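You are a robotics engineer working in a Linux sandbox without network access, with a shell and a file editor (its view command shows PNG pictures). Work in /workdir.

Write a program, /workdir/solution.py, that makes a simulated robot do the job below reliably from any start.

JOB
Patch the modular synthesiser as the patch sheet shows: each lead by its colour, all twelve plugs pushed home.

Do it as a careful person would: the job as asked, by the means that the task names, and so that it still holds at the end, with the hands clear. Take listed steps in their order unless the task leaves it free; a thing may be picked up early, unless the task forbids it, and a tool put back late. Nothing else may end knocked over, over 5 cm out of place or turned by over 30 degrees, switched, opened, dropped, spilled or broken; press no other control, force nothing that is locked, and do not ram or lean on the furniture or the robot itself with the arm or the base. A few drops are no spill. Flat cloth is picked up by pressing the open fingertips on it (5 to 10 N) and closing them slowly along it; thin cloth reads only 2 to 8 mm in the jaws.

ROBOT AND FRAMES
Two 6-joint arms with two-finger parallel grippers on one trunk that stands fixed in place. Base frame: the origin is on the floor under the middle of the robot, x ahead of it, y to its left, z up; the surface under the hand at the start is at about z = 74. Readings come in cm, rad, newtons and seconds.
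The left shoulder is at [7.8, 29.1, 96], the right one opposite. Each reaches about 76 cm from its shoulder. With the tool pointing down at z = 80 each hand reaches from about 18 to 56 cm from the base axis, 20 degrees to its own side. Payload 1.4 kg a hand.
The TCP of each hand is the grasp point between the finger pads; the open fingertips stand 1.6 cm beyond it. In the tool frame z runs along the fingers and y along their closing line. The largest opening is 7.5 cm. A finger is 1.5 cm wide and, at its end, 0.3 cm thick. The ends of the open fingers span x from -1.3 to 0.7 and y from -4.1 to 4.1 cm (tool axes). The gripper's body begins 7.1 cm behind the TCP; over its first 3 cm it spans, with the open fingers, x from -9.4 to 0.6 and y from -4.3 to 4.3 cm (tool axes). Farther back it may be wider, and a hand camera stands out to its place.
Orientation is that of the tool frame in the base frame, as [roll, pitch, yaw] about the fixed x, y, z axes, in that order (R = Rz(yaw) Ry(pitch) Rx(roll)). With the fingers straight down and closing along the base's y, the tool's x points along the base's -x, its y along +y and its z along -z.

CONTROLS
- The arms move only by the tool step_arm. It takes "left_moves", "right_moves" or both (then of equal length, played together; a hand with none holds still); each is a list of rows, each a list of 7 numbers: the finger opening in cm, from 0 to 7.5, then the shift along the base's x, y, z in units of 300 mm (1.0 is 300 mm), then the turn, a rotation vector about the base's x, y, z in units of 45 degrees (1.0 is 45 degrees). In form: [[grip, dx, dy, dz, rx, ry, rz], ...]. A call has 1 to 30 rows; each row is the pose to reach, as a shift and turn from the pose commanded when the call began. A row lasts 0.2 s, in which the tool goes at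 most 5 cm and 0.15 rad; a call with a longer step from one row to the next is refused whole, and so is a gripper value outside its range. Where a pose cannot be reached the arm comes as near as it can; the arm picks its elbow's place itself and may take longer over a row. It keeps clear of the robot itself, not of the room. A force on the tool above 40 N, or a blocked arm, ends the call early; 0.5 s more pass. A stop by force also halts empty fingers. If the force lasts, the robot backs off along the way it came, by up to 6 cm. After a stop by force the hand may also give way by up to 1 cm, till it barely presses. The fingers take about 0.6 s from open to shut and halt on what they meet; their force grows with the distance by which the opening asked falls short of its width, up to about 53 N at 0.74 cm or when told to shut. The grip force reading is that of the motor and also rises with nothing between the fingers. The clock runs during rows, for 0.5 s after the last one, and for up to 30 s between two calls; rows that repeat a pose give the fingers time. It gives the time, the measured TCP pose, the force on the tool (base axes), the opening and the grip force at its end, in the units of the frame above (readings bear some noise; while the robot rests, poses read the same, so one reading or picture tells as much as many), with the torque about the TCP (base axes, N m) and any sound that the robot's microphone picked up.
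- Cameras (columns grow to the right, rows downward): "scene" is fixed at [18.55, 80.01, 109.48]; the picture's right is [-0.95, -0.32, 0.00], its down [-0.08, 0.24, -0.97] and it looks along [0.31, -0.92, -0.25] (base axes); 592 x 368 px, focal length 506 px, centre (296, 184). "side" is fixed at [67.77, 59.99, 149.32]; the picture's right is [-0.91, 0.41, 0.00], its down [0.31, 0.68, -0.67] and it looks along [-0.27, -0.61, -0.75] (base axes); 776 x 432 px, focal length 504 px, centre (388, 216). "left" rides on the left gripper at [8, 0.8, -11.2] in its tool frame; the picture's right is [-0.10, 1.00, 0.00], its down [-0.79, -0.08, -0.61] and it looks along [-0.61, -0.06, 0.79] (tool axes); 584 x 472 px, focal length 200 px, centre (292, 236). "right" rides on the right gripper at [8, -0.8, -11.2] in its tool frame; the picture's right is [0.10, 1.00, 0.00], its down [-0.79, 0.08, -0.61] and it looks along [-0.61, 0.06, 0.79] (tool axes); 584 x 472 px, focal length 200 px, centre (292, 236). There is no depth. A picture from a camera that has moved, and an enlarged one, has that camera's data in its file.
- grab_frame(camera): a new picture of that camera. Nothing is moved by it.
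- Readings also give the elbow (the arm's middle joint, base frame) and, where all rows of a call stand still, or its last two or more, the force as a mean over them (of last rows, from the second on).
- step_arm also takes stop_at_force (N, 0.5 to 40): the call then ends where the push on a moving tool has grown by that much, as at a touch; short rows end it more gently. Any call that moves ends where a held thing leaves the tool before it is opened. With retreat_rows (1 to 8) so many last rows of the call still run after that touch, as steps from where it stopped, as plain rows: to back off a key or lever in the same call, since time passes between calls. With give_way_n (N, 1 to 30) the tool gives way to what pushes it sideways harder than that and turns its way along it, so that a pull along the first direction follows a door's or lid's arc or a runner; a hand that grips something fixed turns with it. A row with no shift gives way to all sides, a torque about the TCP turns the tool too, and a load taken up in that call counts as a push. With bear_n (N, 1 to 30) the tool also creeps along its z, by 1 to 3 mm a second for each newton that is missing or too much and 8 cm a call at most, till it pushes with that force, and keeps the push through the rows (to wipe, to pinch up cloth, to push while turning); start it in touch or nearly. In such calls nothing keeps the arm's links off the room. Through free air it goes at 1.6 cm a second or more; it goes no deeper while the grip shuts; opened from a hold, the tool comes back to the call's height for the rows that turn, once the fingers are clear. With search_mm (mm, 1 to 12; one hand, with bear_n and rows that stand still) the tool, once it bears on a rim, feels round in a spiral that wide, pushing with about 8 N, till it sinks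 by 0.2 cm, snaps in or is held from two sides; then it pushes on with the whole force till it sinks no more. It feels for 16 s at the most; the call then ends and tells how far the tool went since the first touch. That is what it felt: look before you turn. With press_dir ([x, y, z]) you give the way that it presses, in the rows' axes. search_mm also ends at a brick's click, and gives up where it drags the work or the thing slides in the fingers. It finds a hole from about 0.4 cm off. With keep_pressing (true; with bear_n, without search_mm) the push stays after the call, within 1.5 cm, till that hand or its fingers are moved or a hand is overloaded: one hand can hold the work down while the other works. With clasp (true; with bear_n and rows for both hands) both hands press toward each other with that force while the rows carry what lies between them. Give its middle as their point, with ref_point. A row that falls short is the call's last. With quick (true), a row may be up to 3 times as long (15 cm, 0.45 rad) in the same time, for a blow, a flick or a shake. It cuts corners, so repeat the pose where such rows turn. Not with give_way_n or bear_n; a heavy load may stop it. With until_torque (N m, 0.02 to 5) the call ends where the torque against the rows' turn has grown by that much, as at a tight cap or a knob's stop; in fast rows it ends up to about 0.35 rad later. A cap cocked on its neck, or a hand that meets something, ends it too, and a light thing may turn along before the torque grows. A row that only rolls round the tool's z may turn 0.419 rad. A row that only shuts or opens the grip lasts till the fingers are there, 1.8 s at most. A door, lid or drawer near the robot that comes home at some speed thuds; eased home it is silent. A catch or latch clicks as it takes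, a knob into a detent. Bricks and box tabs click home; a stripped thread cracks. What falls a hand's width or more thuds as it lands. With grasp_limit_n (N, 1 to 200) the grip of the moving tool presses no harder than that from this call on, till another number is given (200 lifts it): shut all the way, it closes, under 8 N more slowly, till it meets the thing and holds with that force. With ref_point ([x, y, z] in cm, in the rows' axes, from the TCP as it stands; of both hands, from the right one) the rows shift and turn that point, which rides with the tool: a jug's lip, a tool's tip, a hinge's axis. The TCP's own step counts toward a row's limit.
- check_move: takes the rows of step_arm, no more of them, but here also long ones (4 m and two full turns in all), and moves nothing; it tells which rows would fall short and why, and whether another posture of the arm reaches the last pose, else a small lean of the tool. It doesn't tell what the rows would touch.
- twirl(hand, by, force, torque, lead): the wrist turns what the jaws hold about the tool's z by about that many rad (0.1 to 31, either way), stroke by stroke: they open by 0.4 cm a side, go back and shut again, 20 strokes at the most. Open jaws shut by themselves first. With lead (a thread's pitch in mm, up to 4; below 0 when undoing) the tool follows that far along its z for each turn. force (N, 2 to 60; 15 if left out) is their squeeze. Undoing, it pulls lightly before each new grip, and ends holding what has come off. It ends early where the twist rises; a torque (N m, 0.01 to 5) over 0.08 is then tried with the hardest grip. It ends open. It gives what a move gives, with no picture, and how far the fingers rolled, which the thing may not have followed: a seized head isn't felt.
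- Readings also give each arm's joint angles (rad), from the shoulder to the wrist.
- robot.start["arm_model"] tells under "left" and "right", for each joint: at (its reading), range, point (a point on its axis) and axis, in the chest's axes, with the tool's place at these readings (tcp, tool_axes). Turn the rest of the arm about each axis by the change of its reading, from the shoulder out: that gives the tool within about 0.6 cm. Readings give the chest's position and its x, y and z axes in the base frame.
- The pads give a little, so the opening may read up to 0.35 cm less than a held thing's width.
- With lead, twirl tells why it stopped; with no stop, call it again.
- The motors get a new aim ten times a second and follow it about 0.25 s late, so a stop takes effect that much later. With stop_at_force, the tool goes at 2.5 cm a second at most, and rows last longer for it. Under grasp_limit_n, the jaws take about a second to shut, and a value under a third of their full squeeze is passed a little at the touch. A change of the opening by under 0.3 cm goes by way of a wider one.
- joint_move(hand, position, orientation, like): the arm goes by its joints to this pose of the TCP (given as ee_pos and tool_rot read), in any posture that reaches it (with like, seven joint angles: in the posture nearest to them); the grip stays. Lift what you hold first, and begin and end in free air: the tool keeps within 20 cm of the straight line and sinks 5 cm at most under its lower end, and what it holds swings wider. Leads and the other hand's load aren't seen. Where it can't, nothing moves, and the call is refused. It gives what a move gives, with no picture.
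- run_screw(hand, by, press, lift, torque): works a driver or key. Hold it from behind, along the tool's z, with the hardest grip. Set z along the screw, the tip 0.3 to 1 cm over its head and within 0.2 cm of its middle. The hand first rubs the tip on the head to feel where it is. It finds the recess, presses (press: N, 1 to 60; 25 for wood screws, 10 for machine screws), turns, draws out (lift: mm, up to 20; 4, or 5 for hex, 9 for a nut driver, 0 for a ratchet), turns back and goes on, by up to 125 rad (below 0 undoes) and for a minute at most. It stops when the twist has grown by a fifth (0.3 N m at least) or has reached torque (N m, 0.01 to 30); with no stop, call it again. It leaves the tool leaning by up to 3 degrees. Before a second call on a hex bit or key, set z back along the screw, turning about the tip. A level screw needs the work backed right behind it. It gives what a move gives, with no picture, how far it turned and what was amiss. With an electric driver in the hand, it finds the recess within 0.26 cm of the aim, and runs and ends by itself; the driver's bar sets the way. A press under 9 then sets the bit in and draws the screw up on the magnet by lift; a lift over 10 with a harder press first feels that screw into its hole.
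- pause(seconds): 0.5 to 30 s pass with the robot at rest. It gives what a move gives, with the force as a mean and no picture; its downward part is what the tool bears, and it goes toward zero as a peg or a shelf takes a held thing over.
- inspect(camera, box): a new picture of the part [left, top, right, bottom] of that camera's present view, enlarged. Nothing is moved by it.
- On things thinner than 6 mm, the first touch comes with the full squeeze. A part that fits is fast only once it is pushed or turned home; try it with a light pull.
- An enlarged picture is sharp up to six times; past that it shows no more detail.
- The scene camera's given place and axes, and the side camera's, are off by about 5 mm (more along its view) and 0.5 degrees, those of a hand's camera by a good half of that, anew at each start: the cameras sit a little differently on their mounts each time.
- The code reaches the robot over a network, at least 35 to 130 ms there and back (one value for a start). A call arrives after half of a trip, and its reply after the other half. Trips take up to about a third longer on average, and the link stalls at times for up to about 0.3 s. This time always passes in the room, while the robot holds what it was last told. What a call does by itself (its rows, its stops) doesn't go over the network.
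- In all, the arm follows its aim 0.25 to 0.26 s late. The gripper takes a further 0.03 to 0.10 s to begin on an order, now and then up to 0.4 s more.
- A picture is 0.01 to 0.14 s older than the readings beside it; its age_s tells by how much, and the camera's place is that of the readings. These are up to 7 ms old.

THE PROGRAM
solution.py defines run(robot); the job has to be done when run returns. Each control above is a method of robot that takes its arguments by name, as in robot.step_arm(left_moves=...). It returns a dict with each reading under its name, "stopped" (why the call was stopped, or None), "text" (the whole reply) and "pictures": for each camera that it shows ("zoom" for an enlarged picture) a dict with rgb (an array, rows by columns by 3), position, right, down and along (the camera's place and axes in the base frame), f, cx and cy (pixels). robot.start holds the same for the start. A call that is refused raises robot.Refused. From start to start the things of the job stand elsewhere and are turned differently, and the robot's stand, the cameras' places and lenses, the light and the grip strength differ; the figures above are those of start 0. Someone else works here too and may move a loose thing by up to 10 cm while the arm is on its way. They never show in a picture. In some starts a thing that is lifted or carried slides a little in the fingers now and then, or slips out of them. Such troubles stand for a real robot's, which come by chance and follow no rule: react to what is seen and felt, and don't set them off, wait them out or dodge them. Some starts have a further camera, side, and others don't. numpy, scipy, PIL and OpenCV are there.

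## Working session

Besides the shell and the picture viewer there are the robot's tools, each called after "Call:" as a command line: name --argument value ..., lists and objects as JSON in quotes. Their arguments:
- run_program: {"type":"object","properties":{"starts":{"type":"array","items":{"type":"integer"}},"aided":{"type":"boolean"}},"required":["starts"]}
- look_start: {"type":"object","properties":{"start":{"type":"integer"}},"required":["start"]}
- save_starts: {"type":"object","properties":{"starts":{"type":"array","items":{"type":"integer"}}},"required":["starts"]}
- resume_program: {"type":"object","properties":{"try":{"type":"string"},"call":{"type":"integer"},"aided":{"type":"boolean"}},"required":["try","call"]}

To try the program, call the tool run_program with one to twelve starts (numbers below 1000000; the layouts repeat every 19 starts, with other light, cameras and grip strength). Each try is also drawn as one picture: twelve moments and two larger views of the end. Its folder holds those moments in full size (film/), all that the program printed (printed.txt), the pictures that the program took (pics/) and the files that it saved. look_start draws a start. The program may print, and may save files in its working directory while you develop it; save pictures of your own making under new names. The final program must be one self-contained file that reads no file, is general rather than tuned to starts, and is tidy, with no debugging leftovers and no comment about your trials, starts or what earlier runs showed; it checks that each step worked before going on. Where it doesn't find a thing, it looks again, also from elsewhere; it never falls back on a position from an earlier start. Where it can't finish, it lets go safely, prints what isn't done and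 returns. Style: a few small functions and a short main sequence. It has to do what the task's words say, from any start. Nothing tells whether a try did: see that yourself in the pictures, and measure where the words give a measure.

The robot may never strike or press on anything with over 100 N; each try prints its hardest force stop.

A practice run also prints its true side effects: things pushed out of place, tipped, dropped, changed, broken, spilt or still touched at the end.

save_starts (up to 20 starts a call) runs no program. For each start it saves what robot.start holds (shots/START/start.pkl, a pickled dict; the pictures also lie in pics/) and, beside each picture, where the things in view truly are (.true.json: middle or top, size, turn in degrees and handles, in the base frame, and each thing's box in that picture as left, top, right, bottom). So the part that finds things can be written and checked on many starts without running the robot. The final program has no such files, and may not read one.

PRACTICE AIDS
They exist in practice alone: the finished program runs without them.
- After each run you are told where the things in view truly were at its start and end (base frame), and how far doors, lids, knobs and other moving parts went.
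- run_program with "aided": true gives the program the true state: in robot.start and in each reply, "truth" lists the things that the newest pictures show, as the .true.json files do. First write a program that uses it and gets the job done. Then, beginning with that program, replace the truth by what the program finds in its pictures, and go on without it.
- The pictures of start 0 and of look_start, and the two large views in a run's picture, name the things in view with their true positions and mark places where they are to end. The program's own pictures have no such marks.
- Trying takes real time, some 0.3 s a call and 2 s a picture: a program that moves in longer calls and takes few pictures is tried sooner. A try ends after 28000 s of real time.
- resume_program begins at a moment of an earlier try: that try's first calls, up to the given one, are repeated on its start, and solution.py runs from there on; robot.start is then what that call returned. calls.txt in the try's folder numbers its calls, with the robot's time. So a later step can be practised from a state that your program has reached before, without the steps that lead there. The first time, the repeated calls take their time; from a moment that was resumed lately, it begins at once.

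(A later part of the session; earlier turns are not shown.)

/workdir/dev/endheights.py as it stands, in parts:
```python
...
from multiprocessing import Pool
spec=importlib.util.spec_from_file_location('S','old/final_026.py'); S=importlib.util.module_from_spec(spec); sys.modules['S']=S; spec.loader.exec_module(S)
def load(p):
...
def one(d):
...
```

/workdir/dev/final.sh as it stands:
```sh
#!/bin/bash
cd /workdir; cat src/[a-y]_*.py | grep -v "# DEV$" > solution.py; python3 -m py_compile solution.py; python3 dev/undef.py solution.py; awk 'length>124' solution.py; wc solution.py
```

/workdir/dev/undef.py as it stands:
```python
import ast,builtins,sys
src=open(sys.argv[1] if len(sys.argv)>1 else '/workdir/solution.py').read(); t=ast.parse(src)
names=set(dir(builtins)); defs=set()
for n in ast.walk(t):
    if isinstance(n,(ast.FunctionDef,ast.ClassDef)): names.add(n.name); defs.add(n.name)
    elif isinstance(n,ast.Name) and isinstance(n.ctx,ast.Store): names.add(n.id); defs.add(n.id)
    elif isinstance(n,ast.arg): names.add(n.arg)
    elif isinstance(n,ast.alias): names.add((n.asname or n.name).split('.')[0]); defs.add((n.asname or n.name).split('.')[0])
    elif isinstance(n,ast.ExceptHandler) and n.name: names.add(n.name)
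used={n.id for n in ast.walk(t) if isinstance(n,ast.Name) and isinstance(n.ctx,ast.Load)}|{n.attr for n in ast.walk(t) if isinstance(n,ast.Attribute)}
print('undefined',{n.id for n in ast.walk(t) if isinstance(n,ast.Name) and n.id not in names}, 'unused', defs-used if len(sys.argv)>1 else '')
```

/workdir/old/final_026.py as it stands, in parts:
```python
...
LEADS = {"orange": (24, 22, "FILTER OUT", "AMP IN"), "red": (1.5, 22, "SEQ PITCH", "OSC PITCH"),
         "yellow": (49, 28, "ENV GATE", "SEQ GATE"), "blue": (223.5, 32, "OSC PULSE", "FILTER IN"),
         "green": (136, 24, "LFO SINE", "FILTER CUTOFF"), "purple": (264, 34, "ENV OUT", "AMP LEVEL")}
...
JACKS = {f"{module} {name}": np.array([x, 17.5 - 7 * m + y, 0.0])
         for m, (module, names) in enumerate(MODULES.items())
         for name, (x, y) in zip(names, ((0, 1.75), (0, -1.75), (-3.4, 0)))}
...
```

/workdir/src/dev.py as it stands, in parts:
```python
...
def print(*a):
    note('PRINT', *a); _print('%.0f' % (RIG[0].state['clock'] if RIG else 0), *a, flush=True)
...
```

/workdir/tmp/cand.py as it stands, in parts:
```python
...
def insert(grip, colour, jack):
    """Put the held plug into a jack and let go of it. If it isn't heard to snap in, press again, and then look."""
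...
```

View /workdir/tmp/s1.png

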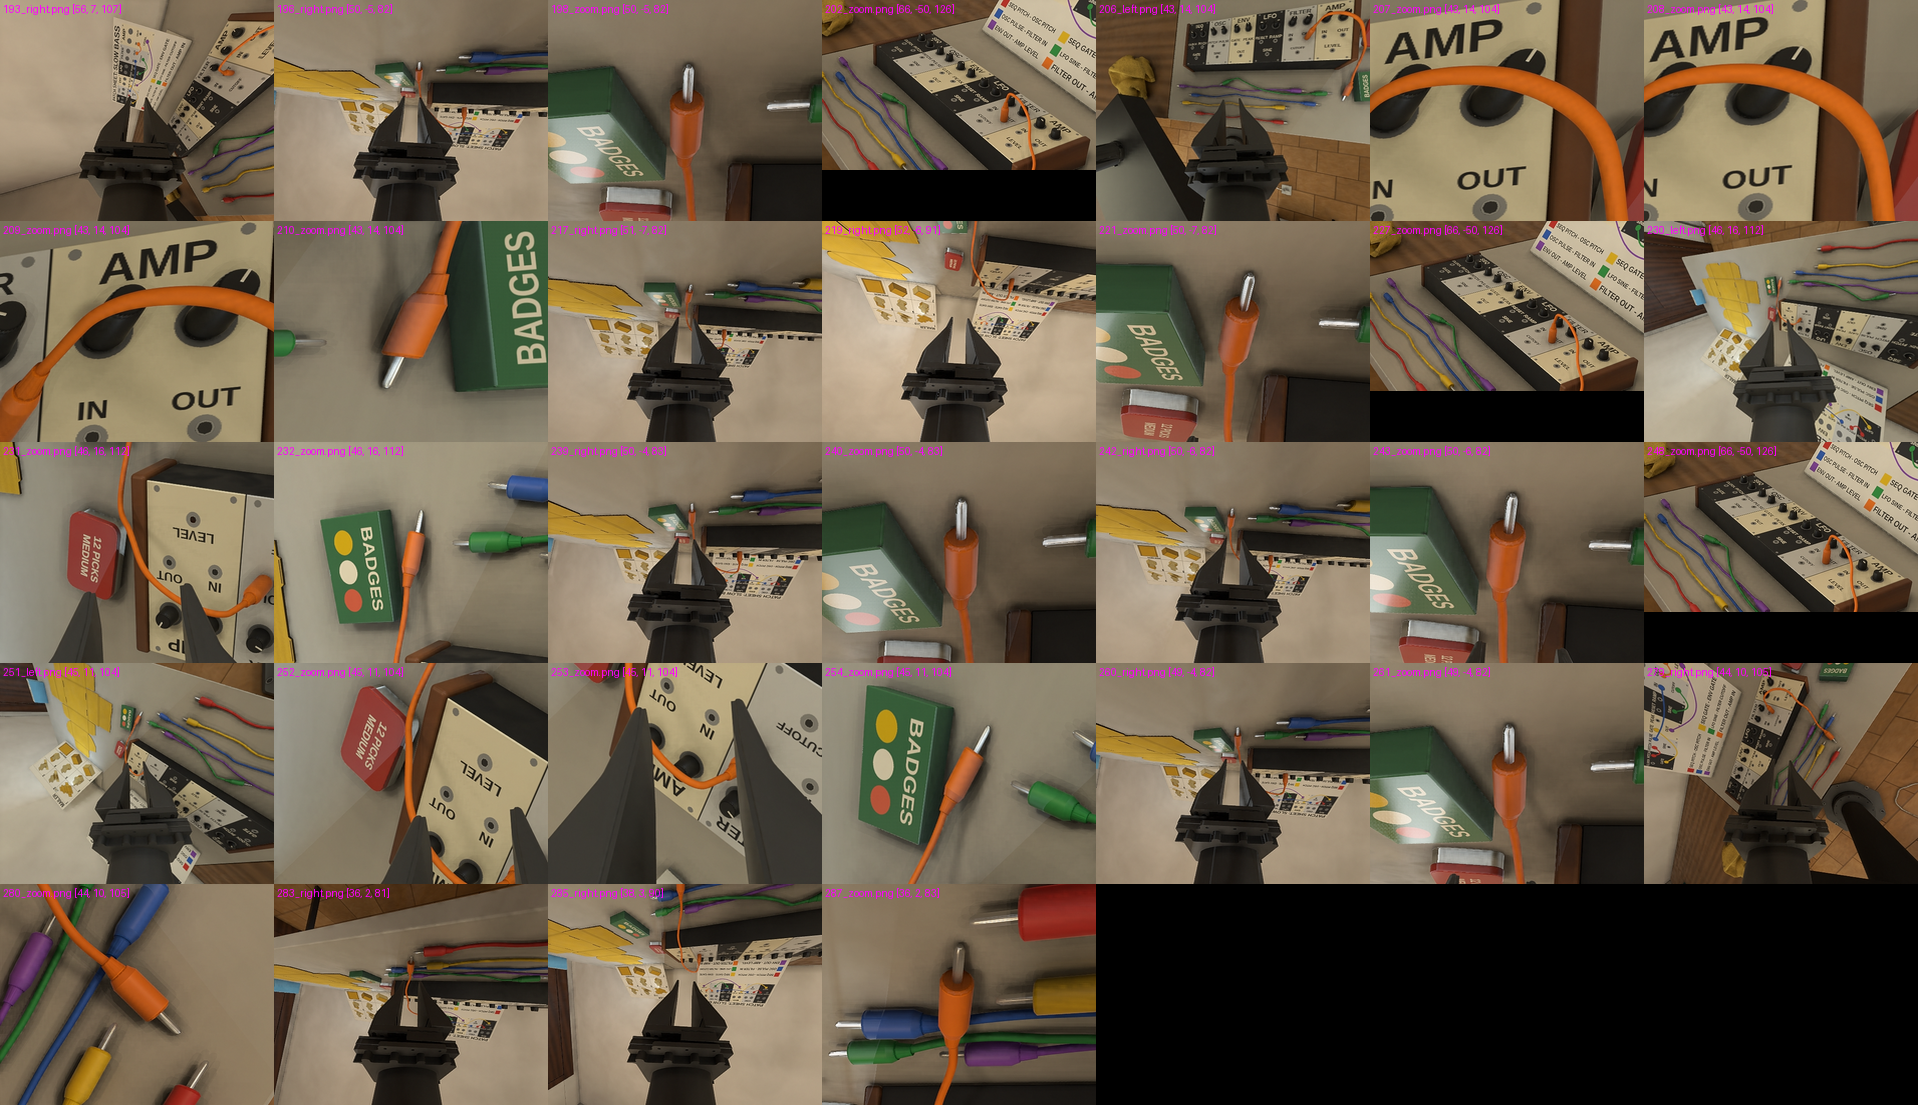

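```bash
cd /workdir && bash dev/final.sh && cmp solution.py tmp/cand.py && cp solution.py old/final_035.py && cp -r src old/src_035
```

```text
undefined set() unused {'_', '__matmul__', '__init__', 'run', '__getitem__'}
 1750 10993 85103 solution.py
```

Call:
run_program --starts '[320,285,289,291,293,294,295,296,299,305,306,322]'

```text
start 320: the program ran to its end; ended at 830 s after 547 calls; force stops 0; side effects: none; picture: runs/035_start320/film.png
truly, at the start (base frame, cm): red patch lead middle [36.7, 17.4, 74.3]; red plug middle [27.4, 26.8, 74.6], turned 45.0 degrees; red plug middle [45.8, 7.9, 74.6], turned -136.0 degrees; yellow patch lead middle [37.2, 22.2, 74.3]; yellow plug middle [25.7, 33.5, 74.6], turned -135.0 degrees; yellow plug middle [48.9, 11.0, 74.6], turned 46.0 degrees; blue patch lead middle [42.9, 19.7, 74.3]; blue plug middle [30.4, 33.0, 74.6], turned -137.0 degrees; blue plug middle [55.4, 6.5, 74.6], turned 44.0 degrees; green patch lead middle [57.1, 49.8, 74.3]; green plug middle [47.1, 59.9, 74.6], turned 45.0 degrees; green plug middle [67.0, 39.6, 74.6], turned -136.0 degrees; purple patch lead middle [41.8, 25.6, 74.3]; purple plug middle [28.4, 39.4, 74.6], turned -137.0 degrees; purple plug middle [55.2, 11.8, 74.6], turned 45.0 degrees; orange patch lead middle [62.5, 39.0, 74.3]
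truly, at the end (base frame, cm): red patch lead middle [45.9, 38.2, 87.1]; red plug middle [43.3, 40.1, 80.0], turned 46.0 degrees; red plug middle [45.8, 37.6, 80.0], turned -165.0 degrees; yellow patch lead middle [46.5, 36.0, 88.4]; yellow plug middle [39.7, 38.9, 80.0], turned 42.0 degrees; yellow plug middle [50.8, 32.7, 80.0], turned -162.0 degrees; blue patch lead middle [55.1, 28.7, 89.0]; blue plug middle [48.3, 35.1, 80.0], turned 50.0 degrees; blue plug middle [60.7, 22.8, 80.0], turned 152.0 degrees; green patch lead middle [58.5, 20.9, 87.5]; green plug middle [54.5, 24.1, 80.0], turned -35.0 degrees; green plug middle [59.5, 19.1, 80.0], turned -112.0 degrees; purple patch lead middle [58.1, 22.3, 88.9]; purple plug middle [49.6, 29.0, 80.0], turned 43.0 degrees; purple plug middle [64.4, 14.2, 80.0], turned -175.0 degrees; orange patch lead middle [66.5, 18.7, 86.0]
Trouble: the jaws didn't close on the plug alone
All twelve plugs are home.

start 285: the program ran to its end; ended at 968 s after 623 calls; force stops 1, the hardest at 40 N; side effects: none; picture: runs/035_start285/film.png
truly, at the start (base frame, cm): red patch lead middle [33.1, 4.4, 74.3]; red plug middle [33.0, 17.6, 74.6], turned 1.0 degrees; red plug middle [33.1, -8.8, 74.6], turned 180.0 degrees; yellow patch lead middle [36.3, -0.7, 74.3]; yellow plug middle [37.4, 15.4, 74.6], turned 176.0 degrees; yellow plug middle [35.4, -16.9, 74.6], turned -3.0 degrees; blue patch lead middle [39.9, 3.8, 74.3]; blue plug middle [39.6, 22.0, 74.6], turned -179.0 degrees; blue plug middle [40.4, -14.4, 74.6], turned 2.0 degrees; green patch lead middle [70.3, 8.0, 74.3]; green plug middle [70.2, 22.2, 74.6], turned 0.0 degrees; green plug middle [70.2, -6.2, 74.6], turned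 180.0 degrees; purple patch lead middle [44.5, 6.2, 74.3]; purple plug middle [44.9, 25.4, 74.6], turned 177.0 degrees; purple plug middle [44.1, -13.0, 74.6], turned 0.0 degrees; orange patch lead middle [65.2, 2.6, 74.3]
truly, at the end (base frame, cm): red patch lead middle [54.8, 23.0, 87.2]; red plug middle [53.8, 23.8, 80.0], turned 59.0 degrees; red plug middle [53.9, 20.3, 80.0], turned -167.0 degrees; yellow patch lead middle [53.8, 18.8, 88.3]; yellow plug middle [50.4, 25.5, 80.1], turned -6.0 degrees; yellow plug middle [53.9, 13.3, 80.0], turned 122.0 degrees; blue patch lead middle [54.2, 6.0, 88.2]; blue plug middle [53.9, 16.8, 80.1], turned 13.0 degrees; blue plug middle [54.1, -0.7, 80.0], turned 173.0 degrees; green patch lead middle [50.8, 0.7, 87.9]; green plug middle [50.6, 4.5, 80.0], turned -93.0 degrees; green plug middle [50.7, -2.5, 80.0], turned -87.0 degrees; purple patch lead middle [51.5, 0.7, 89.0]; purple plug middle [50.5, 11.5, 80.0], turned 2.0 degrees; purple plug middle [50.8, -9.5, 80.0], turned 127.0 degrees; orange patch lead middle [54.4, -5.2, 87.4]
Trouble: the right arm stopped on its way: it fell behind its aim
Trouble: the left arm stopped on its way: stopped in row 3 (left hand): the force on the tool passed its limit at 40 N (the readings are from after the stop); the commanded pose is now the measured one
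Trouble: the jaws didn't close on the plug alone
Trouble: the jaws didn't close on the plug alone
All twelve plugs are home.

start 289: the program ran to its end; ended at 774 s after 519 calls; force stops 0; side effects: none; picture: runs/035_start289/film.png
truly, at the start (base frame, cm): red patch lead middle [28.0, -1.0, 74.3]; red plug middle [28.3, 12.2, 74.6], turned -1.0 degrees; red plug middle [27.5, -14.2, 74.6], turned 178.0 degrees; yellow patch lead middle [31.7, 7.8, 74.3]; yellow plug middle [31.2, 24.0, 74.6], turned -179.0 degrees; yellow plug middle [32.2, -8.4, 74.6], turned 2.0 degrees; blue patch lead middle [33.9, -0.2, 74.3]; blue plug middle [35.1, 17.9, 74.6], turned 176.0 degrees; blue plug middle [32.8, -18.4, 74.6], turned -3.0 degrees; green patch lead middle [66.5, -6.4, 74.3]; green plug middle [65.7, 7.8, 74.6], turned 3.0 degrees; green plug middle [67.2, -20.6, 74.6], turned -177.0 degrees; purple patch lead middle [37.2, -1.8, 74.3]; purple plug middle [38.5, 17.3, 74.6], turned 175.0 degrees; purple plug middle [36.0, -21.0, 74.6], turned -3.0 degrees; orange patch lead middle [62.3, 0.9, 74.3]
truly, at the end (base frame, cm): red patch lead middle [50.6, 13.4, 86.8]; red plug middle [50.0, 17.1, 80.0], turned 4.0 degrees; red plug middle [50.1, 13.5, 80.0], turned 122.0 degrees; yellow patch lead middle [49.5, 11.9, 88.4]; yellow plug middle [46.5, 18.6, 80.0], turned -3.0 degrees; yellow plug middle [50.5, 6.6, 80.0], turned 137.0 degrees; blue patch lead middle [51.2, 2.1, 88.9]; blue plug middle [50.3, 10.1, 80.0], turned 63.0 degrees; blue plug middle [51.2, -7.4, 80.0], turned 172.0 degrees; green patch lead middle [47.9, -5.4, 87.9]; green plug middle [47.5, -2.3, 80.0], turned -73.0 degrees; green plug middle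 [47.9, -9.3, 80.1], turned -99.0 degrees; purple patch lead middle [48.7, -4.9, 88.9]; purple plug middle [47.2, 4.7, 80.0], turned 52.0 degrees; purple plug middle [48.2, -16.3, 80.1], turned -167.0 degrees; orange patch lead middle [52.1, -12.1, 87.4]
All twelve plugs are home.

start 291: the program ran to its end; ended at 785 s after 506 calls; force stops 0; side effects: none; picture: runs/035_start291/film.png
truly, at the start (base frame, cm): red patch lead middle [33.9, -13.9, 74.3]; red plug middle [33.7, -0.7, 74.6], turned 1.0 degrees; red plug middle [33.9, -27.1, 74.6], turned 180.0 degrees; yellow patch lead middle [37.3, -7.0, 74.3]; yellow plug middle [37.4, 9.2, 74.6], turned 180.0 degrees; yellow plug middle [37.4, -23.2, 74.6], turned 0.0 degrees; blue patch lead middle [40.3, -9.1, 74.3]; blue plug middle [40.4, 9.1, 74.6], turned 180.0 degrees; blue plug middle [40.4, -27.3, 74.6], turned 0.0 degrees; green patch lead middle [72.3, -17.6, 74.3]; green plug middle [71.4, -3.4, 74.6], turned 4.0 degrees; green plug middle [72.9, -31.8, 74.6], turned -177.0 degrees; purple patch lead middle [43.3, -9.7, 74.3]; purple plug middle [43.3, 9.5, 74.6], turned 179.0 degrees; purple plug middle [43.3, -28.9, 74.6], turned 1.0 degrees; orange patch lead middle [67.9, -11.2, 74.3]
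truly, at the end (base frame, cm): red patch lead middle [55.4, 5.2, 87.3]; red plug middle [54.7, 6.1, 80.1], turned 36.0 degrees; red plug middle [54.4, 2.6, 80.0], turned 166.0 degrees; yellow patch lead middle [53.5, 1.0, 88.4]; yellow plug middle [51.5, 8.1, 80.0], turned 3.0 degrees; yellow plug middle [53.9, -4.4, 80.0], turned 135.0 degrees; blue patch lead middle [54.0, -8.9, 88.9]; blue plug middle [54.1, -0.9, 80.0], turned 60.0 degrees; blue plug middle [52.7, -18.3, 80.0], turned 164.0 degrees; green patch lead middle [50.4, -15.0, 87.6]; green plug middle [49.7, -12.8, 80.1], turned 45.0 degrees; green plug middle [49.1, -19.8, 80.1], turned 179.0 degrees; purple patch lead middle [50.3, -15.5, 88.9]; purple plug middle [50.3, -5.9, 80.0], turned 53.0 degrees; purple plug middle [48.6, -26.8, 80.1], turned -177.0 degrees; orange patch lead middle [53.1, -22.2, 87.1]
All twelve plugs are home.

start 293: the program ran to its end; ended at 722 s after 452 calls; force stops 0; side effects: none; picture: runs/035_start293/film.png
truly, at the start (base frame, cm): red patch lead middle [34.4, -4.2, 74.3]; red plug middle [34.5, 9.0, 74.6], turned 0.0 degrees; red plug middle [34.2, -17.4, 74.6], turned 179.0 degrees; yellow patch lead middle [37.3, -7.0, 74.3]; yellow plug middle [37.4, 9.2, 74.6], turned 180.0 degrees; yellow plug middle [37.4, -23.2, 74.6], turned 0.0 degrees; blue patch lead middle [40.3, -9.1, 74.3]; blue plug middle [40.4, 9.1, 74.6], turned 180.0 degrees; blue plug middle [40.4, -27.3, 74.6], turned 0.0 degrees; green patch lead middle [71.8, -5.8, 74.3]; green plug middle [72.5, 8.3, 74.6], turned -3.0 degrees; green plug middle [70.9, -20.0, 74.6], turned 176.0 degrees; purple patch lead middle [43.3, -9.7, 74.3]; purple plug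 middle [43.3, 9.5, 74.6], turned 179.0 degrees; purple plug middle [43.3, -28.9, 74.6], turned 1.0 degrees; orange patch lead middle [69.0, -13.4, 74.3]
truly, at the end (base frame, cm): red patch lead middle [54.0, 5.0, 87.2]; red plug middle [53.3, 5.6, 80.0], turned 77.0 degrees; red plug middle [53.1, 2.1, 80.0], turned 168.0 degrees; yellow patch lead middle [52.4, 0.6, 88.4]; yellow plug middle [50.0, 7.5, 80.0], turned -6.0 degrees; yellow plug middle [52.8, -4.9, 80.0], turned 120.0 degrees; blue patch lead middle [53.1, -9.3, 88.9]; blue plug middle [53.0, -1.4, 80.0], turned 66.0 degrees; blue plug middle [52.2, -18.9, 80.0], turned 174.0 degrees; green patch lead middle [49.1, -16.8, 87.9]; green plug middle [49.1, -13.5, 80.1], turned -96.0 degrees; green plug middle [48.7, -20.5, 80.0], turned -102.0 degrees; purple patch lead middle [49.7, -16.2, 88.9]; purple plug middle [49.3, -6.5, 80.1], turned 53.0 degrees; purple plug middle [48.4, -27.5, 80.1], turned 179.0 degrees; orange patch lead middle [53.6, -22.9, 86.8]
All twelve plugs are home.

start 294: the program ran to its end; ended at 1005 s after 599 calls; force stops 0; side effects: none; picture: runs/035_start294/film.png
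truly, at the start (base frame, cm): red patch lead middle [33.5, -11.8, 74.3]; red plug middle [34.0, 1.4, 74.6], turned -2.0 degrees; red plug middle [32.8, -25.0, 74.6], turned 177.0 degrees; yellow patch lead middle [36.5, -0.2, 74.3]; yellow plug middle [36.3, 16.0, 74.6], turned -179.0 degrees; yellow plug middle [36.9, -16.4, 74.6], turned 2.0 degrees; blue patch lead middle [40.3, -4.1, 74.3]; blue plug middle [40.4, 14.1, 74.6], turned 180.0 degrees; blue plug middle [40.4, -22.3, 74.6], turned 0.0 degrees; green patch lead middle [69.7, -12.5, 74.3]; green plug middle [69.6, 1.7, 74.6], turned 1.0 degrees; green plug middle [69.7, -26.7, 74.6], turned 180.0 degrees; purple patch lead middle [44.3, -3.1, 74.3]; purple plug middle [45.1, 16.1, 74.6], turned 176.0 degrees; purple plug middle [43.6, -22.2, 74.6], turned -1.0 degrees; orange patch lead middle [67.3, -1.3, 74.3]
truly, at the end (base frame, cm): red patch lead middle [54.2, 9.6, 86.9]; red plug middle [53.5, 13.1, 80.0], turned 10.0 degrees; red plug middle [53.7, 9.6, 80.1], turned 142.0 degrees; yellow patch lead middle [53.5, 8.0, 88.3]; yellow plug middle [50.0, 14.7, 80.0], turned 1.0 degrees; yellow plug middle [54.2, 2.6, 80.0], turned 118.0 degrees; blue patch lead middle [55.5, -1.9, 88.9]; blue plug middle [53.9, 6.1, 80.0], turned 75.0 degrees; blue plug middle [55.0, -11.3, 80.0], turned 178.0 degrees; green patch lead middle [51.2, -8.9, 87.7]; green plug middle [51.3, -6.3, 80.0], turned -73.0 degrees; green plug middle [51.7, -13.3, 80.1], turned -84.0 degrees; purple patch lead middle [52.6, -8.8, 88.9]; purple plug middle [50.8, 0.7, 80.0], turned 46.0 degrees; purple plug middle [52.2, -20.3, 80.0], turned -157.0 degrees; orange patch lead middle [55.4, -16.0, 87.5]
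Trouble: the jaws didn't close on the plug alone
Trouble: the orange plug isn't where it was seen
Trouble: the jaws didn't close on the plug alone
All twelve plugs are home.

start 295: the program ran to its end; ended at 667 s after 454 calls; force stops 0; side effects: none; picture: runs/035_start295/film.png
truly, at the start (base frame, cm): red patch lead middle [33.9, 9.6, 74.3]; red plug middle [33.7, 22.8, 74.6], turned 1.0 degrees; red plug middle [33.9, -3.6, 74.6], turned 180.0 degrees; yellow patch lead middle [37.3, 8.0, 74.3]; yellow plug middle [37.4, 24.2, 74.6], turned 180.0 degrees; yellow plug middle [37.4, -8.2, 74.6], turned 0.0 degrees; blue patch lead middle [40.3, 5.9, 74.3]; blue plug middle [40.4, 24.1, 74.6], turned 180.0 degrees; blue plug middle [40.4, -12.3, 74.6], turned 0.0 degrees; green patch lead middle [74.5, 11.8, 74.3]; green plug middle [76.0, 25.9, 74.6], turned -6.0 degrees; green plug middle [72.9, -2.3, 74.6], turned 173.0 degrees; purple patch lead middle [43.3, 5.3, 74.3]; purple plug middle [43.3, 24.5, 74.6], turned 179.0 degrees; purple plug middle [43.3, -13.9, 74.6], turned 1.0 degrees; orange patch lead middle [66.4, 3.7, 74.3]
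truly, at the end (base frame, cm): red patch lead middle [55.9, 19.8, 87.2]; red plug middle [55.3, 20.4, 80.0], turned 77.0 degrees; red plug middle [55.0, 16.9, 80.0], turned -176.0 degrees; yellow patch lead middle [54.4, 15.3, 88.3]; yellow plug middle [52.1, 22.4, 80.0], turned -7.0 degrees; yellow plug middle [54.4, 9.9, 80.0], turned 114.0 degrees; blue patch lead middle [54.2, 3.9, 89.0]; blue plug middle [54.7, 13.4, 80.0], turned -15.0 degrees; blue plug middle [53.1, -4.0, 80.0], turned 126.0 degrees; green patch lead middle [50.8, -1.8, 87.6]; green plug middle [50.2, 1.5, 80.0], turned 97.0 degrees; green plug middle [49.6, -5.5, 80.0], turned 75.0 degrees; purple patch lead middle [50.7, -2.3, 89.0]; purple plug middle [50.8, 8.5, 80.0], turned 12.0 degrees; purple plug middle [48.9, -12.4, 80.0], turned 106.0 degrees; orange patch lead middle [53.1, -7.5, 87.0]
All twelve plugs are home.

start 296: the program ran to its end; ended at 705 s after 471 calls; force stops 0; side effects: none; picture: runs/035_start296/film.png
truly, at the start (base frame, cm): red patch lead middle [32.5, -15.3, 74.3]; red plug middle [32.4, -2.1, 74.6], turned 0.0 degrees; red plug middle [32.4, -28.5, 74.6], turned 180.0 degrees; yellow patch lead middle [34.8, -10.8, 74.3]; yellow plug middle [34.0, 5.4, 74.6], turned -177.0 degrees; yellow plug middle [34.4, -26.9, 74.6], turned -7.0 degrees; blue patch lead middle [37.8, -17.2, 74.3]; blue plug middle [39.5, 0.9, 74.6], turned 174.0 degrees; blue plug middle [36.2, -35.4, 74.6], turned -8.0 degrees; green patch lead middle [70.3, -12.0, 74.3]; green plug middle [70.2, 2.2, 74.6], turned 0.0 degrees; green plug middle [70.2, -26.2, 74.6], turned 180.0 degrees; purple patch lead middle [41.9, -11.4, 74.3]; purple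 plug middle [42.2, 7.8, 74.6], turned 178.0 degrees; purple plug middle [41.7, -30.6, 74.6], turned 0.0 degrees; orange patch lead middle [67.3, -14.1, 74.3]
truly, at the end (base frame, cm): red patch lead middle [55.8, -4.7, 86.9]; yellow patch lead middle [54.7, -6.2, 88.4]; yellow plug middle [52.8, 0.9, 80.0], turned -6.0 degrees; yellow plug middle [54.9, -11.6, 80.0], turned 114.0 degrees; blue patch lead middle [54.8, -16.1, 88.9]; blue plug middle [55.2, -8.2, 80.0], turned 67.0 degrees; blue plug middle [53.3, -25.6, 80.0], turned 167.0 degrees; green patch lead middle [50.9, -21.3, 86.4]; green plug middle [50.5, -20.0, 80.0], turned 21.0 degrees; green plug middle [49.7, -26.9, 80.1], turned -146.0 degrees; purple patch lead middle [50.9, -21.5, 85.0]; purple plug middle [51.3, -13.0, 80.1], turned 44.0 degrees; purple plug middle [49.0, -33.9, 80.1], turned 174.0 degrees; orange patch lead middle [53.6, -29.5, 87.2]; orange plug middle [52.9, -29.0, 80.0], turned -15.0 degrees; orange plug middle [52.5, -32.5, 80.1], turned -100.0 degrees
Trouble: the jaws didn't close on the plug alone
All twelve plugs are home.

start 299: the program ran to its end; ended at 734 s after 476 calls; force stops 0; side effects: none; picture: runs/035_start299/film.png
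truly, at the start (base frame, cm): red patch lead middle [34.0, -12.8, 74.3]; red plug middle [34.1, 0.4, 74.6], turned 0.0 degrees; red plug middle [33.7, -26.0, 74.6], turned 179.0 degrees; yellow patch lead middle [36.2, 4.3, 74.3]; yellow plug middle [35.6, 20.5, 74.6], turned -178.0 degrees; yellow plug middle [36.9, -11.9, 74.6], turned 3.0 degrees; blue patch lead middle [38.7, -4.5, 74.3]; blue plug middle [39.5, 13.7, 74.6], turned 178.0 degrees; blue plug middle [37.9, -22.7, 74.6], turned -2.0 degrees; green patch lead middle [70.7, 2.1, 74.3]; green plug middle [70.7, 16.3, 74.6], turned 0.0 degrees; green plug middle [70.6, -12.1, 74.6], turned 179.0 degrees; purple patch lead middle [41.4, 1.3, 74.3]; purple plug middle [40.1, 20.4, 74.6], turned -175.0 degrees; purple plug middle [42.9, -17.9, 74.6], turned 4.0 degrees; orange patch lead middle [66.3, 3.0, 74.3]
truly, at the end (base frame, cm): red patch lead middle [54.2, 9.3, 86.8]; red plug middle [53.7, 13.0, 80.0], turned -7.0 degrees; red plug middle [53.6, 9.5, 80.0], turned 142.0 degrees; yellow patch lead middle [53.0, 7.8, 88.3]; yellow plug middle [50.4, 14.9, 80.0], turned -2.0 degrees; yellow plug middle [53.3, 2.5, 80.0], turned 88.0 degrees; blue patch lead middle [53.8, -2.0, 88.9]; blue plug middle [53.5, 6.0, 80.0], turned 78.0 degrees; blue plug middle [52.9, -11.5, 80.0], turned 161.0 degrees; green patch lead middle [50.2, -8.5, 87.7]; green plug middle [49.6, -6.1, 80.0], turned -31.0 degrees; green plug middle [49.4, -13.1, 80.1], turned -116.0 degrees; purple patch lead middle [50.6, -8.8, 88.8]; purple plug middle [49.9, 0.9, 80.0], turned 58.0 degrees; purple plug middle [49.1, -20.1, 80.0], turned -179.0 degrees; orange patch lead middle [54.4, -15.2, 86.6]
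All twelve plugs are home.

start 305: the program ran to its end; ended at 868 s after 568 calls; force stops 0; side effects: none; picture: runs/035_start305/film.png
truly, at the start (base frame, cm): red patch lead middle [32.8, -8.7, 74.3]; red plug middle [32.3, 4.4, 74.6], turned 2.0 degrees; red plug middle [33.2, -21.9, 74.6], turned -178.0 degrees; yellow patch lead middle [36.4, -3.0, 74.3]; yellow plug middle [35.8, 13.2, 74.6], turned -178.0 degrees; yellow plug middle [37.2, -19.2, 74.6], turned 3.0 degrees; blue patch lead middle [40.3, -4.1, 74.3]; blue plug middle [40.4, 14.1, 74.6], turned 180.0 degrees; blue plug middle [40.4, -22.3, 74.6], turned 0.0 degrees; green patch lead middle [70.9, 2.2, 74.3]; green plug middle [70.3, 16.4, 74.6], turned 2.0 degrees; green plug middle [71.2, -12.0, 74.6], turned -179.0 degrees; purple patch lead middle [43.3, -4.7, 74.3]; purple plug middle [43.3, 14.5, 74.6], turned 179.0 degrees; purple plug middle [43.3, -23.9, 74.6], turned 1.0 degrees; orange patch lead middle [68.3, -7.5, 74.3]
truly, at the end (base frame, cm): red patch lead middle [53.5, 9.2, 86.8]; red plug middle [52.5, 12.7, 80.0], turned 11.0 degrees; red plug middle [52.9, 9.1, 80.0], turned 157.0 degrees; yellow patch lead middle [52.6, 7.4, 88.3]; yellow plug middle [48.9, 14.0, 80.0], turned 5.0 degrees; yellow plug middle [53.7, 2.2, 80.0], turned 121.0 degrees; blue patch lead middle [54.8, -2.2, 88.9]; blue plug middle [53.3, 5.7, 80.0], turned 59.0 degrees; blue plug middle [55.3, -11.7, 80.0], turned -172.0 degrees; green patch lead middle [52.5, -10.0, 87.9]; green plug middle [51.3, -6.9, 80.1], turned -52.0 degrees; green plug middle [52.1, -13.9, 80.1], turned -135.0 degrees; purple patch lead middle [52.6, -9.4, 88.9]; purple plug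 middle [50.5, 0.1, 80.0], turned 48.0 degrees; purple plug middle [52.9, -20.8, 80.0], turned -171.0 degrees; orange patch lead middle [56.7, -18.7, 87.0]
All twelve plugs are home.

start 306: the program ran to its end; ended at 663 s after 428 calls; force stops 0; side effects: none; picture: runs/035_start306/film.png
truly, at the start (base frame, cm): red patch lead middle [33.9, 19.8, 74.3]; red plug middle [24.5, 29.1, 74.6], turned 46.0 degrees; red plug middle [43.2, 10.5, 74.6], turned -135.0 degrees; yellow patch lead middle [32.3, 27.0, 74.3]; yellow plug middle [21.1, 38.7, 74.6], turned -136.0 degrees; yellow plug middle [43.6, 15.4, 74.6], turned 44.0 degrees; blue patch lead middle [34.9, 29.1, 74.3]; blue plug middle [22.1, 42.1, 74.6], turned -135.0 degrees; blue plug middle [47.9, 16.3, 74.6], turned 45.0 degrees; green patch lead middle [54.6, 51.8, 74.3]; green plug middle [44.6, 61.8, 74.6], turned 45.0 degrees; green plug middle [64.6, 41.7, 74.6], turned -135.0 degrees; purple patch lead middle [37.5, 30.8, 74.3]; purple plug middle [23.9, 44.4, 74.6], turned -136.0 degrees; purple plug middle [51.1, 17.3, 74.6], turned 46.0 degrees; orange patch lead middle [54.0, 48.2, 74.3]
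truly, at the end (base frame, cm): red patch lead middle [39.2, 48.5, 87.2]; red plug middle [36.7, 49.9, 80.0], turned 69.0 degrees; red plug middle [39.0, 47.3, 80.0], turned -172.0 degrees; yellow patch lead middle [40.8, 45.3, 87.1]; yellow plug middle [33.0, 49.0, 80.0], turned 66.0 degrees; yellow plug middle [43.6, 42.0, 80.0], turned -96.0 degrees; blue patch lead middle [48.6, 38.3, 88.8]; blue plug middle [41.3, 44.6, 80.0], turned 45.0 degrees; blue plug middle [52.8, 31.4, 80.0], turned -155.0 degrees; green patch lead middle [51.4, 29.3, 86.9]; green plug middle [46.8, 33.2, 80.0], turned -36.0 degrees; green plug middle [51.4, 27.9, 80.0], turned -109.0 degrees; purple patch lead middle [50.3, 31.3, 88.9]; purple plug middle [42.2, 38.4, 80.0], turned 47.0 degrees; purple plug middle [55.9, 22.6, 80.0], turned 176.0 degrees; orange patch lead middle [57.4, 26.7, 87.3]
All twelve plugs are home.

start 322: the program ran to its end; ended at 809 s after 504 calls; force stops 0; side effects: none; picture: runs/035_start322/film.png
truly, at the start (base frame, cm): red patch lead middle [34.8, -1.3, 74.3]; red plug middle [34.9, 11.9, 74.6], turned 0.0 degrees; red plug middle [34.3, -14.5, 74.6], turned 178.0 degrees; yellow patch lead middle [35.2, 12.2, 74.3]; yellow plug middle [33.2, 28.3, 74.6], turned -173.0 degrees; yellow plug middle [37.3, -3.8, 74.6], turned 8.0 degrees; blue patch lead middle [39.1, 6.0, 74.3]; blue plug middle [39.1, 24.2, 74.6], turned 180.0 degrees; blue plug middle [39.2, -12.2, 74.6], turned 1.0 degrees; green patch lead middle [69.0, 15.4, 74.3]; green plug middle [66.3, 29.3, 74.6], turned 13.0 degrees; green plug middle [70.5, 1.3, 74.6], turned -179.0 degrees; purple patch lead middle [43.5, 7.3, 74.3]; purple plug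 middle [43.7, 26.5, 74.6], turned 178.0 degrees; purple plug middle [43.3, -11.9, 74.6], turned 0.0 degrees; orange patch lead middle [68.5, -1.9, 74.3]
truly, at the end (base frame, cm): red patch lead middle [54.8, 20.2, 87.4]; red plug middle [54.3, 21.2, 80.0], turned 71.0 degrees; red plug middle [54.4, 17.6, 80.0], turned 178.0 degrees; yellow patch lead middle [53.7, 15.9, 88.4]; yellow plug middle [50.9, 22.9, 80.1], turned 2.0 degrees; yellow plug middle [54.5, 10.7, 80.1], turned 97.0 degrees; blue patch lead middle [52.4, 5.5, 83.3]; blue plug middle [54.5, 14.2, 80.0], turned 90.0 degrees; blue plug middle [54.8, -3.3, 80.0], turned 71.0 degrees; green patch lead middle [53.4, -1.8, 84.2]; green plug middle [51.4, -5.2, 80.0], turned -97.0 degrees; green plug middle [51.3, 1.9, 80.0], turned -179.0 degrees; purple patch lead middle [52.1, -1.7, 89.0]; purple plug middle [51.1, 8.9, 80.0], turned -94.0 degrees; purple plug middle [51.6, -12.1, 80.0], turned -123.0 degrees; orange patch lead middle [55.5, -6.9, 87.1]
All twelve plugs are home.
```

```bash
cd /workdir && cat > dev/t125.py <<'E'
from t121 import *
from S import *
T={320:dict(red=[(43.3,40.1),(45.8,37.6)],yellow=[(39.7,38.9),(50.8,32.7)],blue=[(48.3,35.1),(60.7,22.8)],green=[(54.5,24.1),(59.5,19.1)],purple=[(49.6,29.0),(64.4,14.2)]),
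285:dict(red=[(53.8,23.8),(53.9,20.3)],yellow=[(50.4,25.5),(53.9,13.3)],blue=[(53.9,16.8),(54.1,-0.7)],green=[(50.6,4.5),(50.7,-2.5)],purple=[(50.5,11.5),(50.8,-9.5)]),
289:dict(red=[(50.0,17.1),(50.1,13.5)],yellow=[(46.5,18.6),(50.5,6.6)],blue=[(50.3,10.1),(51.2,-7.4)],green=[(47.5,-2.3),(47.9,-9.3)],purple=[(47.2,4.7),(48.2,-16.3)]),
291:dict(red=[(54.7,6.1),(54.4,2.6)],yellow=[(51.5,8.1),(53.9,-4.4)],blue=[(54.1,-0.9),(52.7,-18.3)],green=[(49.7,-12.8),(49.1,-19.8)],purple=[(50.3,-5.9),(48.6,-26.8)]),
293:dict(red=[(53.3,5.6),(53.1,2.1)],yellow=[(50.0,7.5),(52.8,-4.9)],blue=[(53.0,-1.4),(52.2,-18.9)],green=[(49.1,-13.5),(48.7,-20.5)],purple=[(49.3,-6.5),(48.4,-27.5)]),
294:dict(red=[(53.5,13.1),(53.7,9.6)],yellow=[(50.0,14.7),(54.2,2.6)],blue=[(53.9,6.1),(55.0,-11.3)],green=[(51.3,-6.3),(51.7,-13.3)],purple=[(50.8,0.7),(52.2,-20.3)]),
295:dict(red=[(55.3,20.4),(55.0,16.9)],yellow=[(52.1,22.4),(54.4,9.9)],blue=[(54.7,13.4),(53.1,-4.0)],green=[(50.2,1.5),(49.6,-5.5)],purple=[(50.8,8.5),(48.9,-12.4)]),
296:dict(orange=[(52.9,-29.0),(52.5,-32.5)],yellow=[(52.8,0.9),(54.9,-11.6)],blue=[(55.2,-8.2),(53.3,-25.6)],green=[(50.5,-20.0),(49.7,-26.9)],purple=[(51.3,-13.0),(49.0,-33.9)]),
299:dict(red=[(53.7,13.0),(53.6,9.5)],yellow=[(50.4,14.9),(53.3,2.5)],blue=[(53.5,6.0),(52.9,-11.5)],green=[(49.6,-6.1),(49.4,-13.1)],purple=[(49.9,0.9),(49.1,-20.1)]),
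305:dict(red=[(52.5,12.7),(52.9,9.1)],yellow=[(48.9,14.0),(53.7,2.2)],blue=[(53.3,5.7),(55.3,-11.7)],green=[(51.3,-6.9),(52.1,-13.9)],purple=[(50.5,0.1),(52.9,-20.8)]),
306:dict(red=[(36.7,49.9),(39.0,47.3)],yellow=[(33.0,49.0),(43.6,42.0)],blue=[(41.3,44.6),(52.8,31.4)],green=[(46.8,33.2),(51.4,27.9)],purple=[(42.2,38.4),(55.9,22.6)]),
322:dict(red=[(54.3,21.2),(54.4,17.6)],yellow=[(50.9,22.9),(54.5,10.7)],blue=[(54.5,14.2),(54.8,-3.3)],green=[(51.4,-5.2),(51.3,1.9)],purple=[(51.1,8.9),(51.6,-12.1)])}
for s,t in T.items():
    A=np.array([p for c in t for p in sorted(t[c],key=lambda p:-p[1])]); B=np.array([p for c in t for p in sorted((JACKS[j][:2] for j in LEADS[c][2:]),key=lambda p:-p[1])])
    a,b=(A-A.mean(0))@[1,1j],(B-B.mean(0))@[1,1j]; r=(a*b.conj()).sum(); r/=abs(r)
    print(s,'worst distance from its jack %.2f cm'%abs(a-r*b).max())
E
OMP_NUM_THREADS=1 python3 dev/t125.py; sed -i "s#old/final_026.py#old/final_035.py#" dev/endheights.py; OMP_NUM_THREADS=1 python3 dev/endheights.py 035; cat dev/endmont.py
```

```text
320 worst distance from its jack 0.06 cm
285 worst distance from its jack 0.05 cm
289 worst distance from its jack 0.09 cm
291 worst distance from its jack 0.06 cm
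293 worst distance from its jack 0.07 cm
294 worst distance from its jack 0.07 cm
295 worst distance from its jack 0.06 cm
296 worst distance from its jack 0.07 cm
299 worst distance from its jack 0.06 cm
305 worst distance from its jack 0.07 cm
306 worst distance from its jack 0.06 cm
322 worst distance from its jack 0.09 cm
285 FILTER OUT [0.06] AMP IN [-0.02, -0.0] | others n 12 median 0.03 min -0.02 max 0.10
289 FILTER OUT [0.07] AMP IN [0.01, 0.02, 0.03] | others n 9 median 0.04 min -0.00 max 0.14
291 FILTER OUT [0.01] AMP IN [0.0, 0.02] | others n 15 median 0.03 min -0.00 max 0.11
293 FILTER OUT [0.04] AMP IN [0.0, -0.02, 0.03] | others n 10 median 0.03 min -0.04 max 0.12
294 FILTER OUT [0.1] AMP IN [0.01, 0.04] | others n 16 median 0.03 min -0.02 max 0.07
295 FILTER OUT [0.03] AMP IN [-0.0, 0.01] | others n 15 median 0.03 min -0.01 max 0.11
296 FILTER OUT [0.06] AMP IN [0.03, 0.01, 0.05] | others n 12 median 0.04 min 0.01 max 0.15
299 FILTER OUT [0.02] AMP IN [-0.03, -0.01] | others n 17 median 0.03 min -0.01 max 0.08
305 FILTER OUT [0.07] AMP IN [0.0, 0.04] | others n 16 median 0.03 min -0.04 max 0.06
306 FILTER OUT [0.04, 0.04] AMP IN [-0.01, 0.03] | others n 11 median 0.02 min 0.00 max 0.09
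320 FILTER OUT [-0.01] AMP IN [0.01, 0.0] | others n 17 median 0.01 min -0.03 max 0.07
322 FILTER OUT [0.04, 0.01] AMP IN [0.05, 0.03] | others n 15 median 0.02 min 0.00 max 0.14
import sys,glob
from PIL import Image, ImageDraw
starts=sys.argv[2:]
ims=[]
for s in starts:
    d=f'runs/026_start{s}'
    pics=sorted(glob.glob(d+'/pics/*.png'),key=lambda p:int(p.split('/')[-1].split('_')[0]))
    last=[p for p in pics if 'zoom' in p][-5:]
    row=Image.new('RGB',(5*390,316))
    for k,p in enumerate(last):
        im=Image.open(p).convert('RGB').resize((390,316),Image.LANCZOS)
        ImageDraw.Draw(im).text((3,3),s+' '+p.split('/')[-1],fill=(255,0,255))
        row.paste(im,(k*390,0))
    ims.append(row)
M=Image.new('RGB',(5*390,316*len(ims)))
for k,r in enumerate(ims): M.paste(r,(0,316*k))
M.save(sys.argv[1])
```

```bash
cd /workdir && OMP_NUM_THREADS=1 python3 -c "
import sys; sys.path.insert(0,'dev')
import endheights as E
s,o=E.one('runs/035_start296'); print({j:o[j] for j in ('SEQ PITCH','OSC PITCH')})"; sed -i 's#runs/026_start#runs/035_start#' dev/endmont.py; python3 dev/endmont.py tmp/s1.png 296 322 285; grep -n "stopped\|joint_move" runs/035_start285/calls.txt | cut -c1-200 | head
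```

```text
{'SEQ PITCH': [0.02], 'OSC PITCH': [0.02]}
28:28 49.6 s joint_move
```

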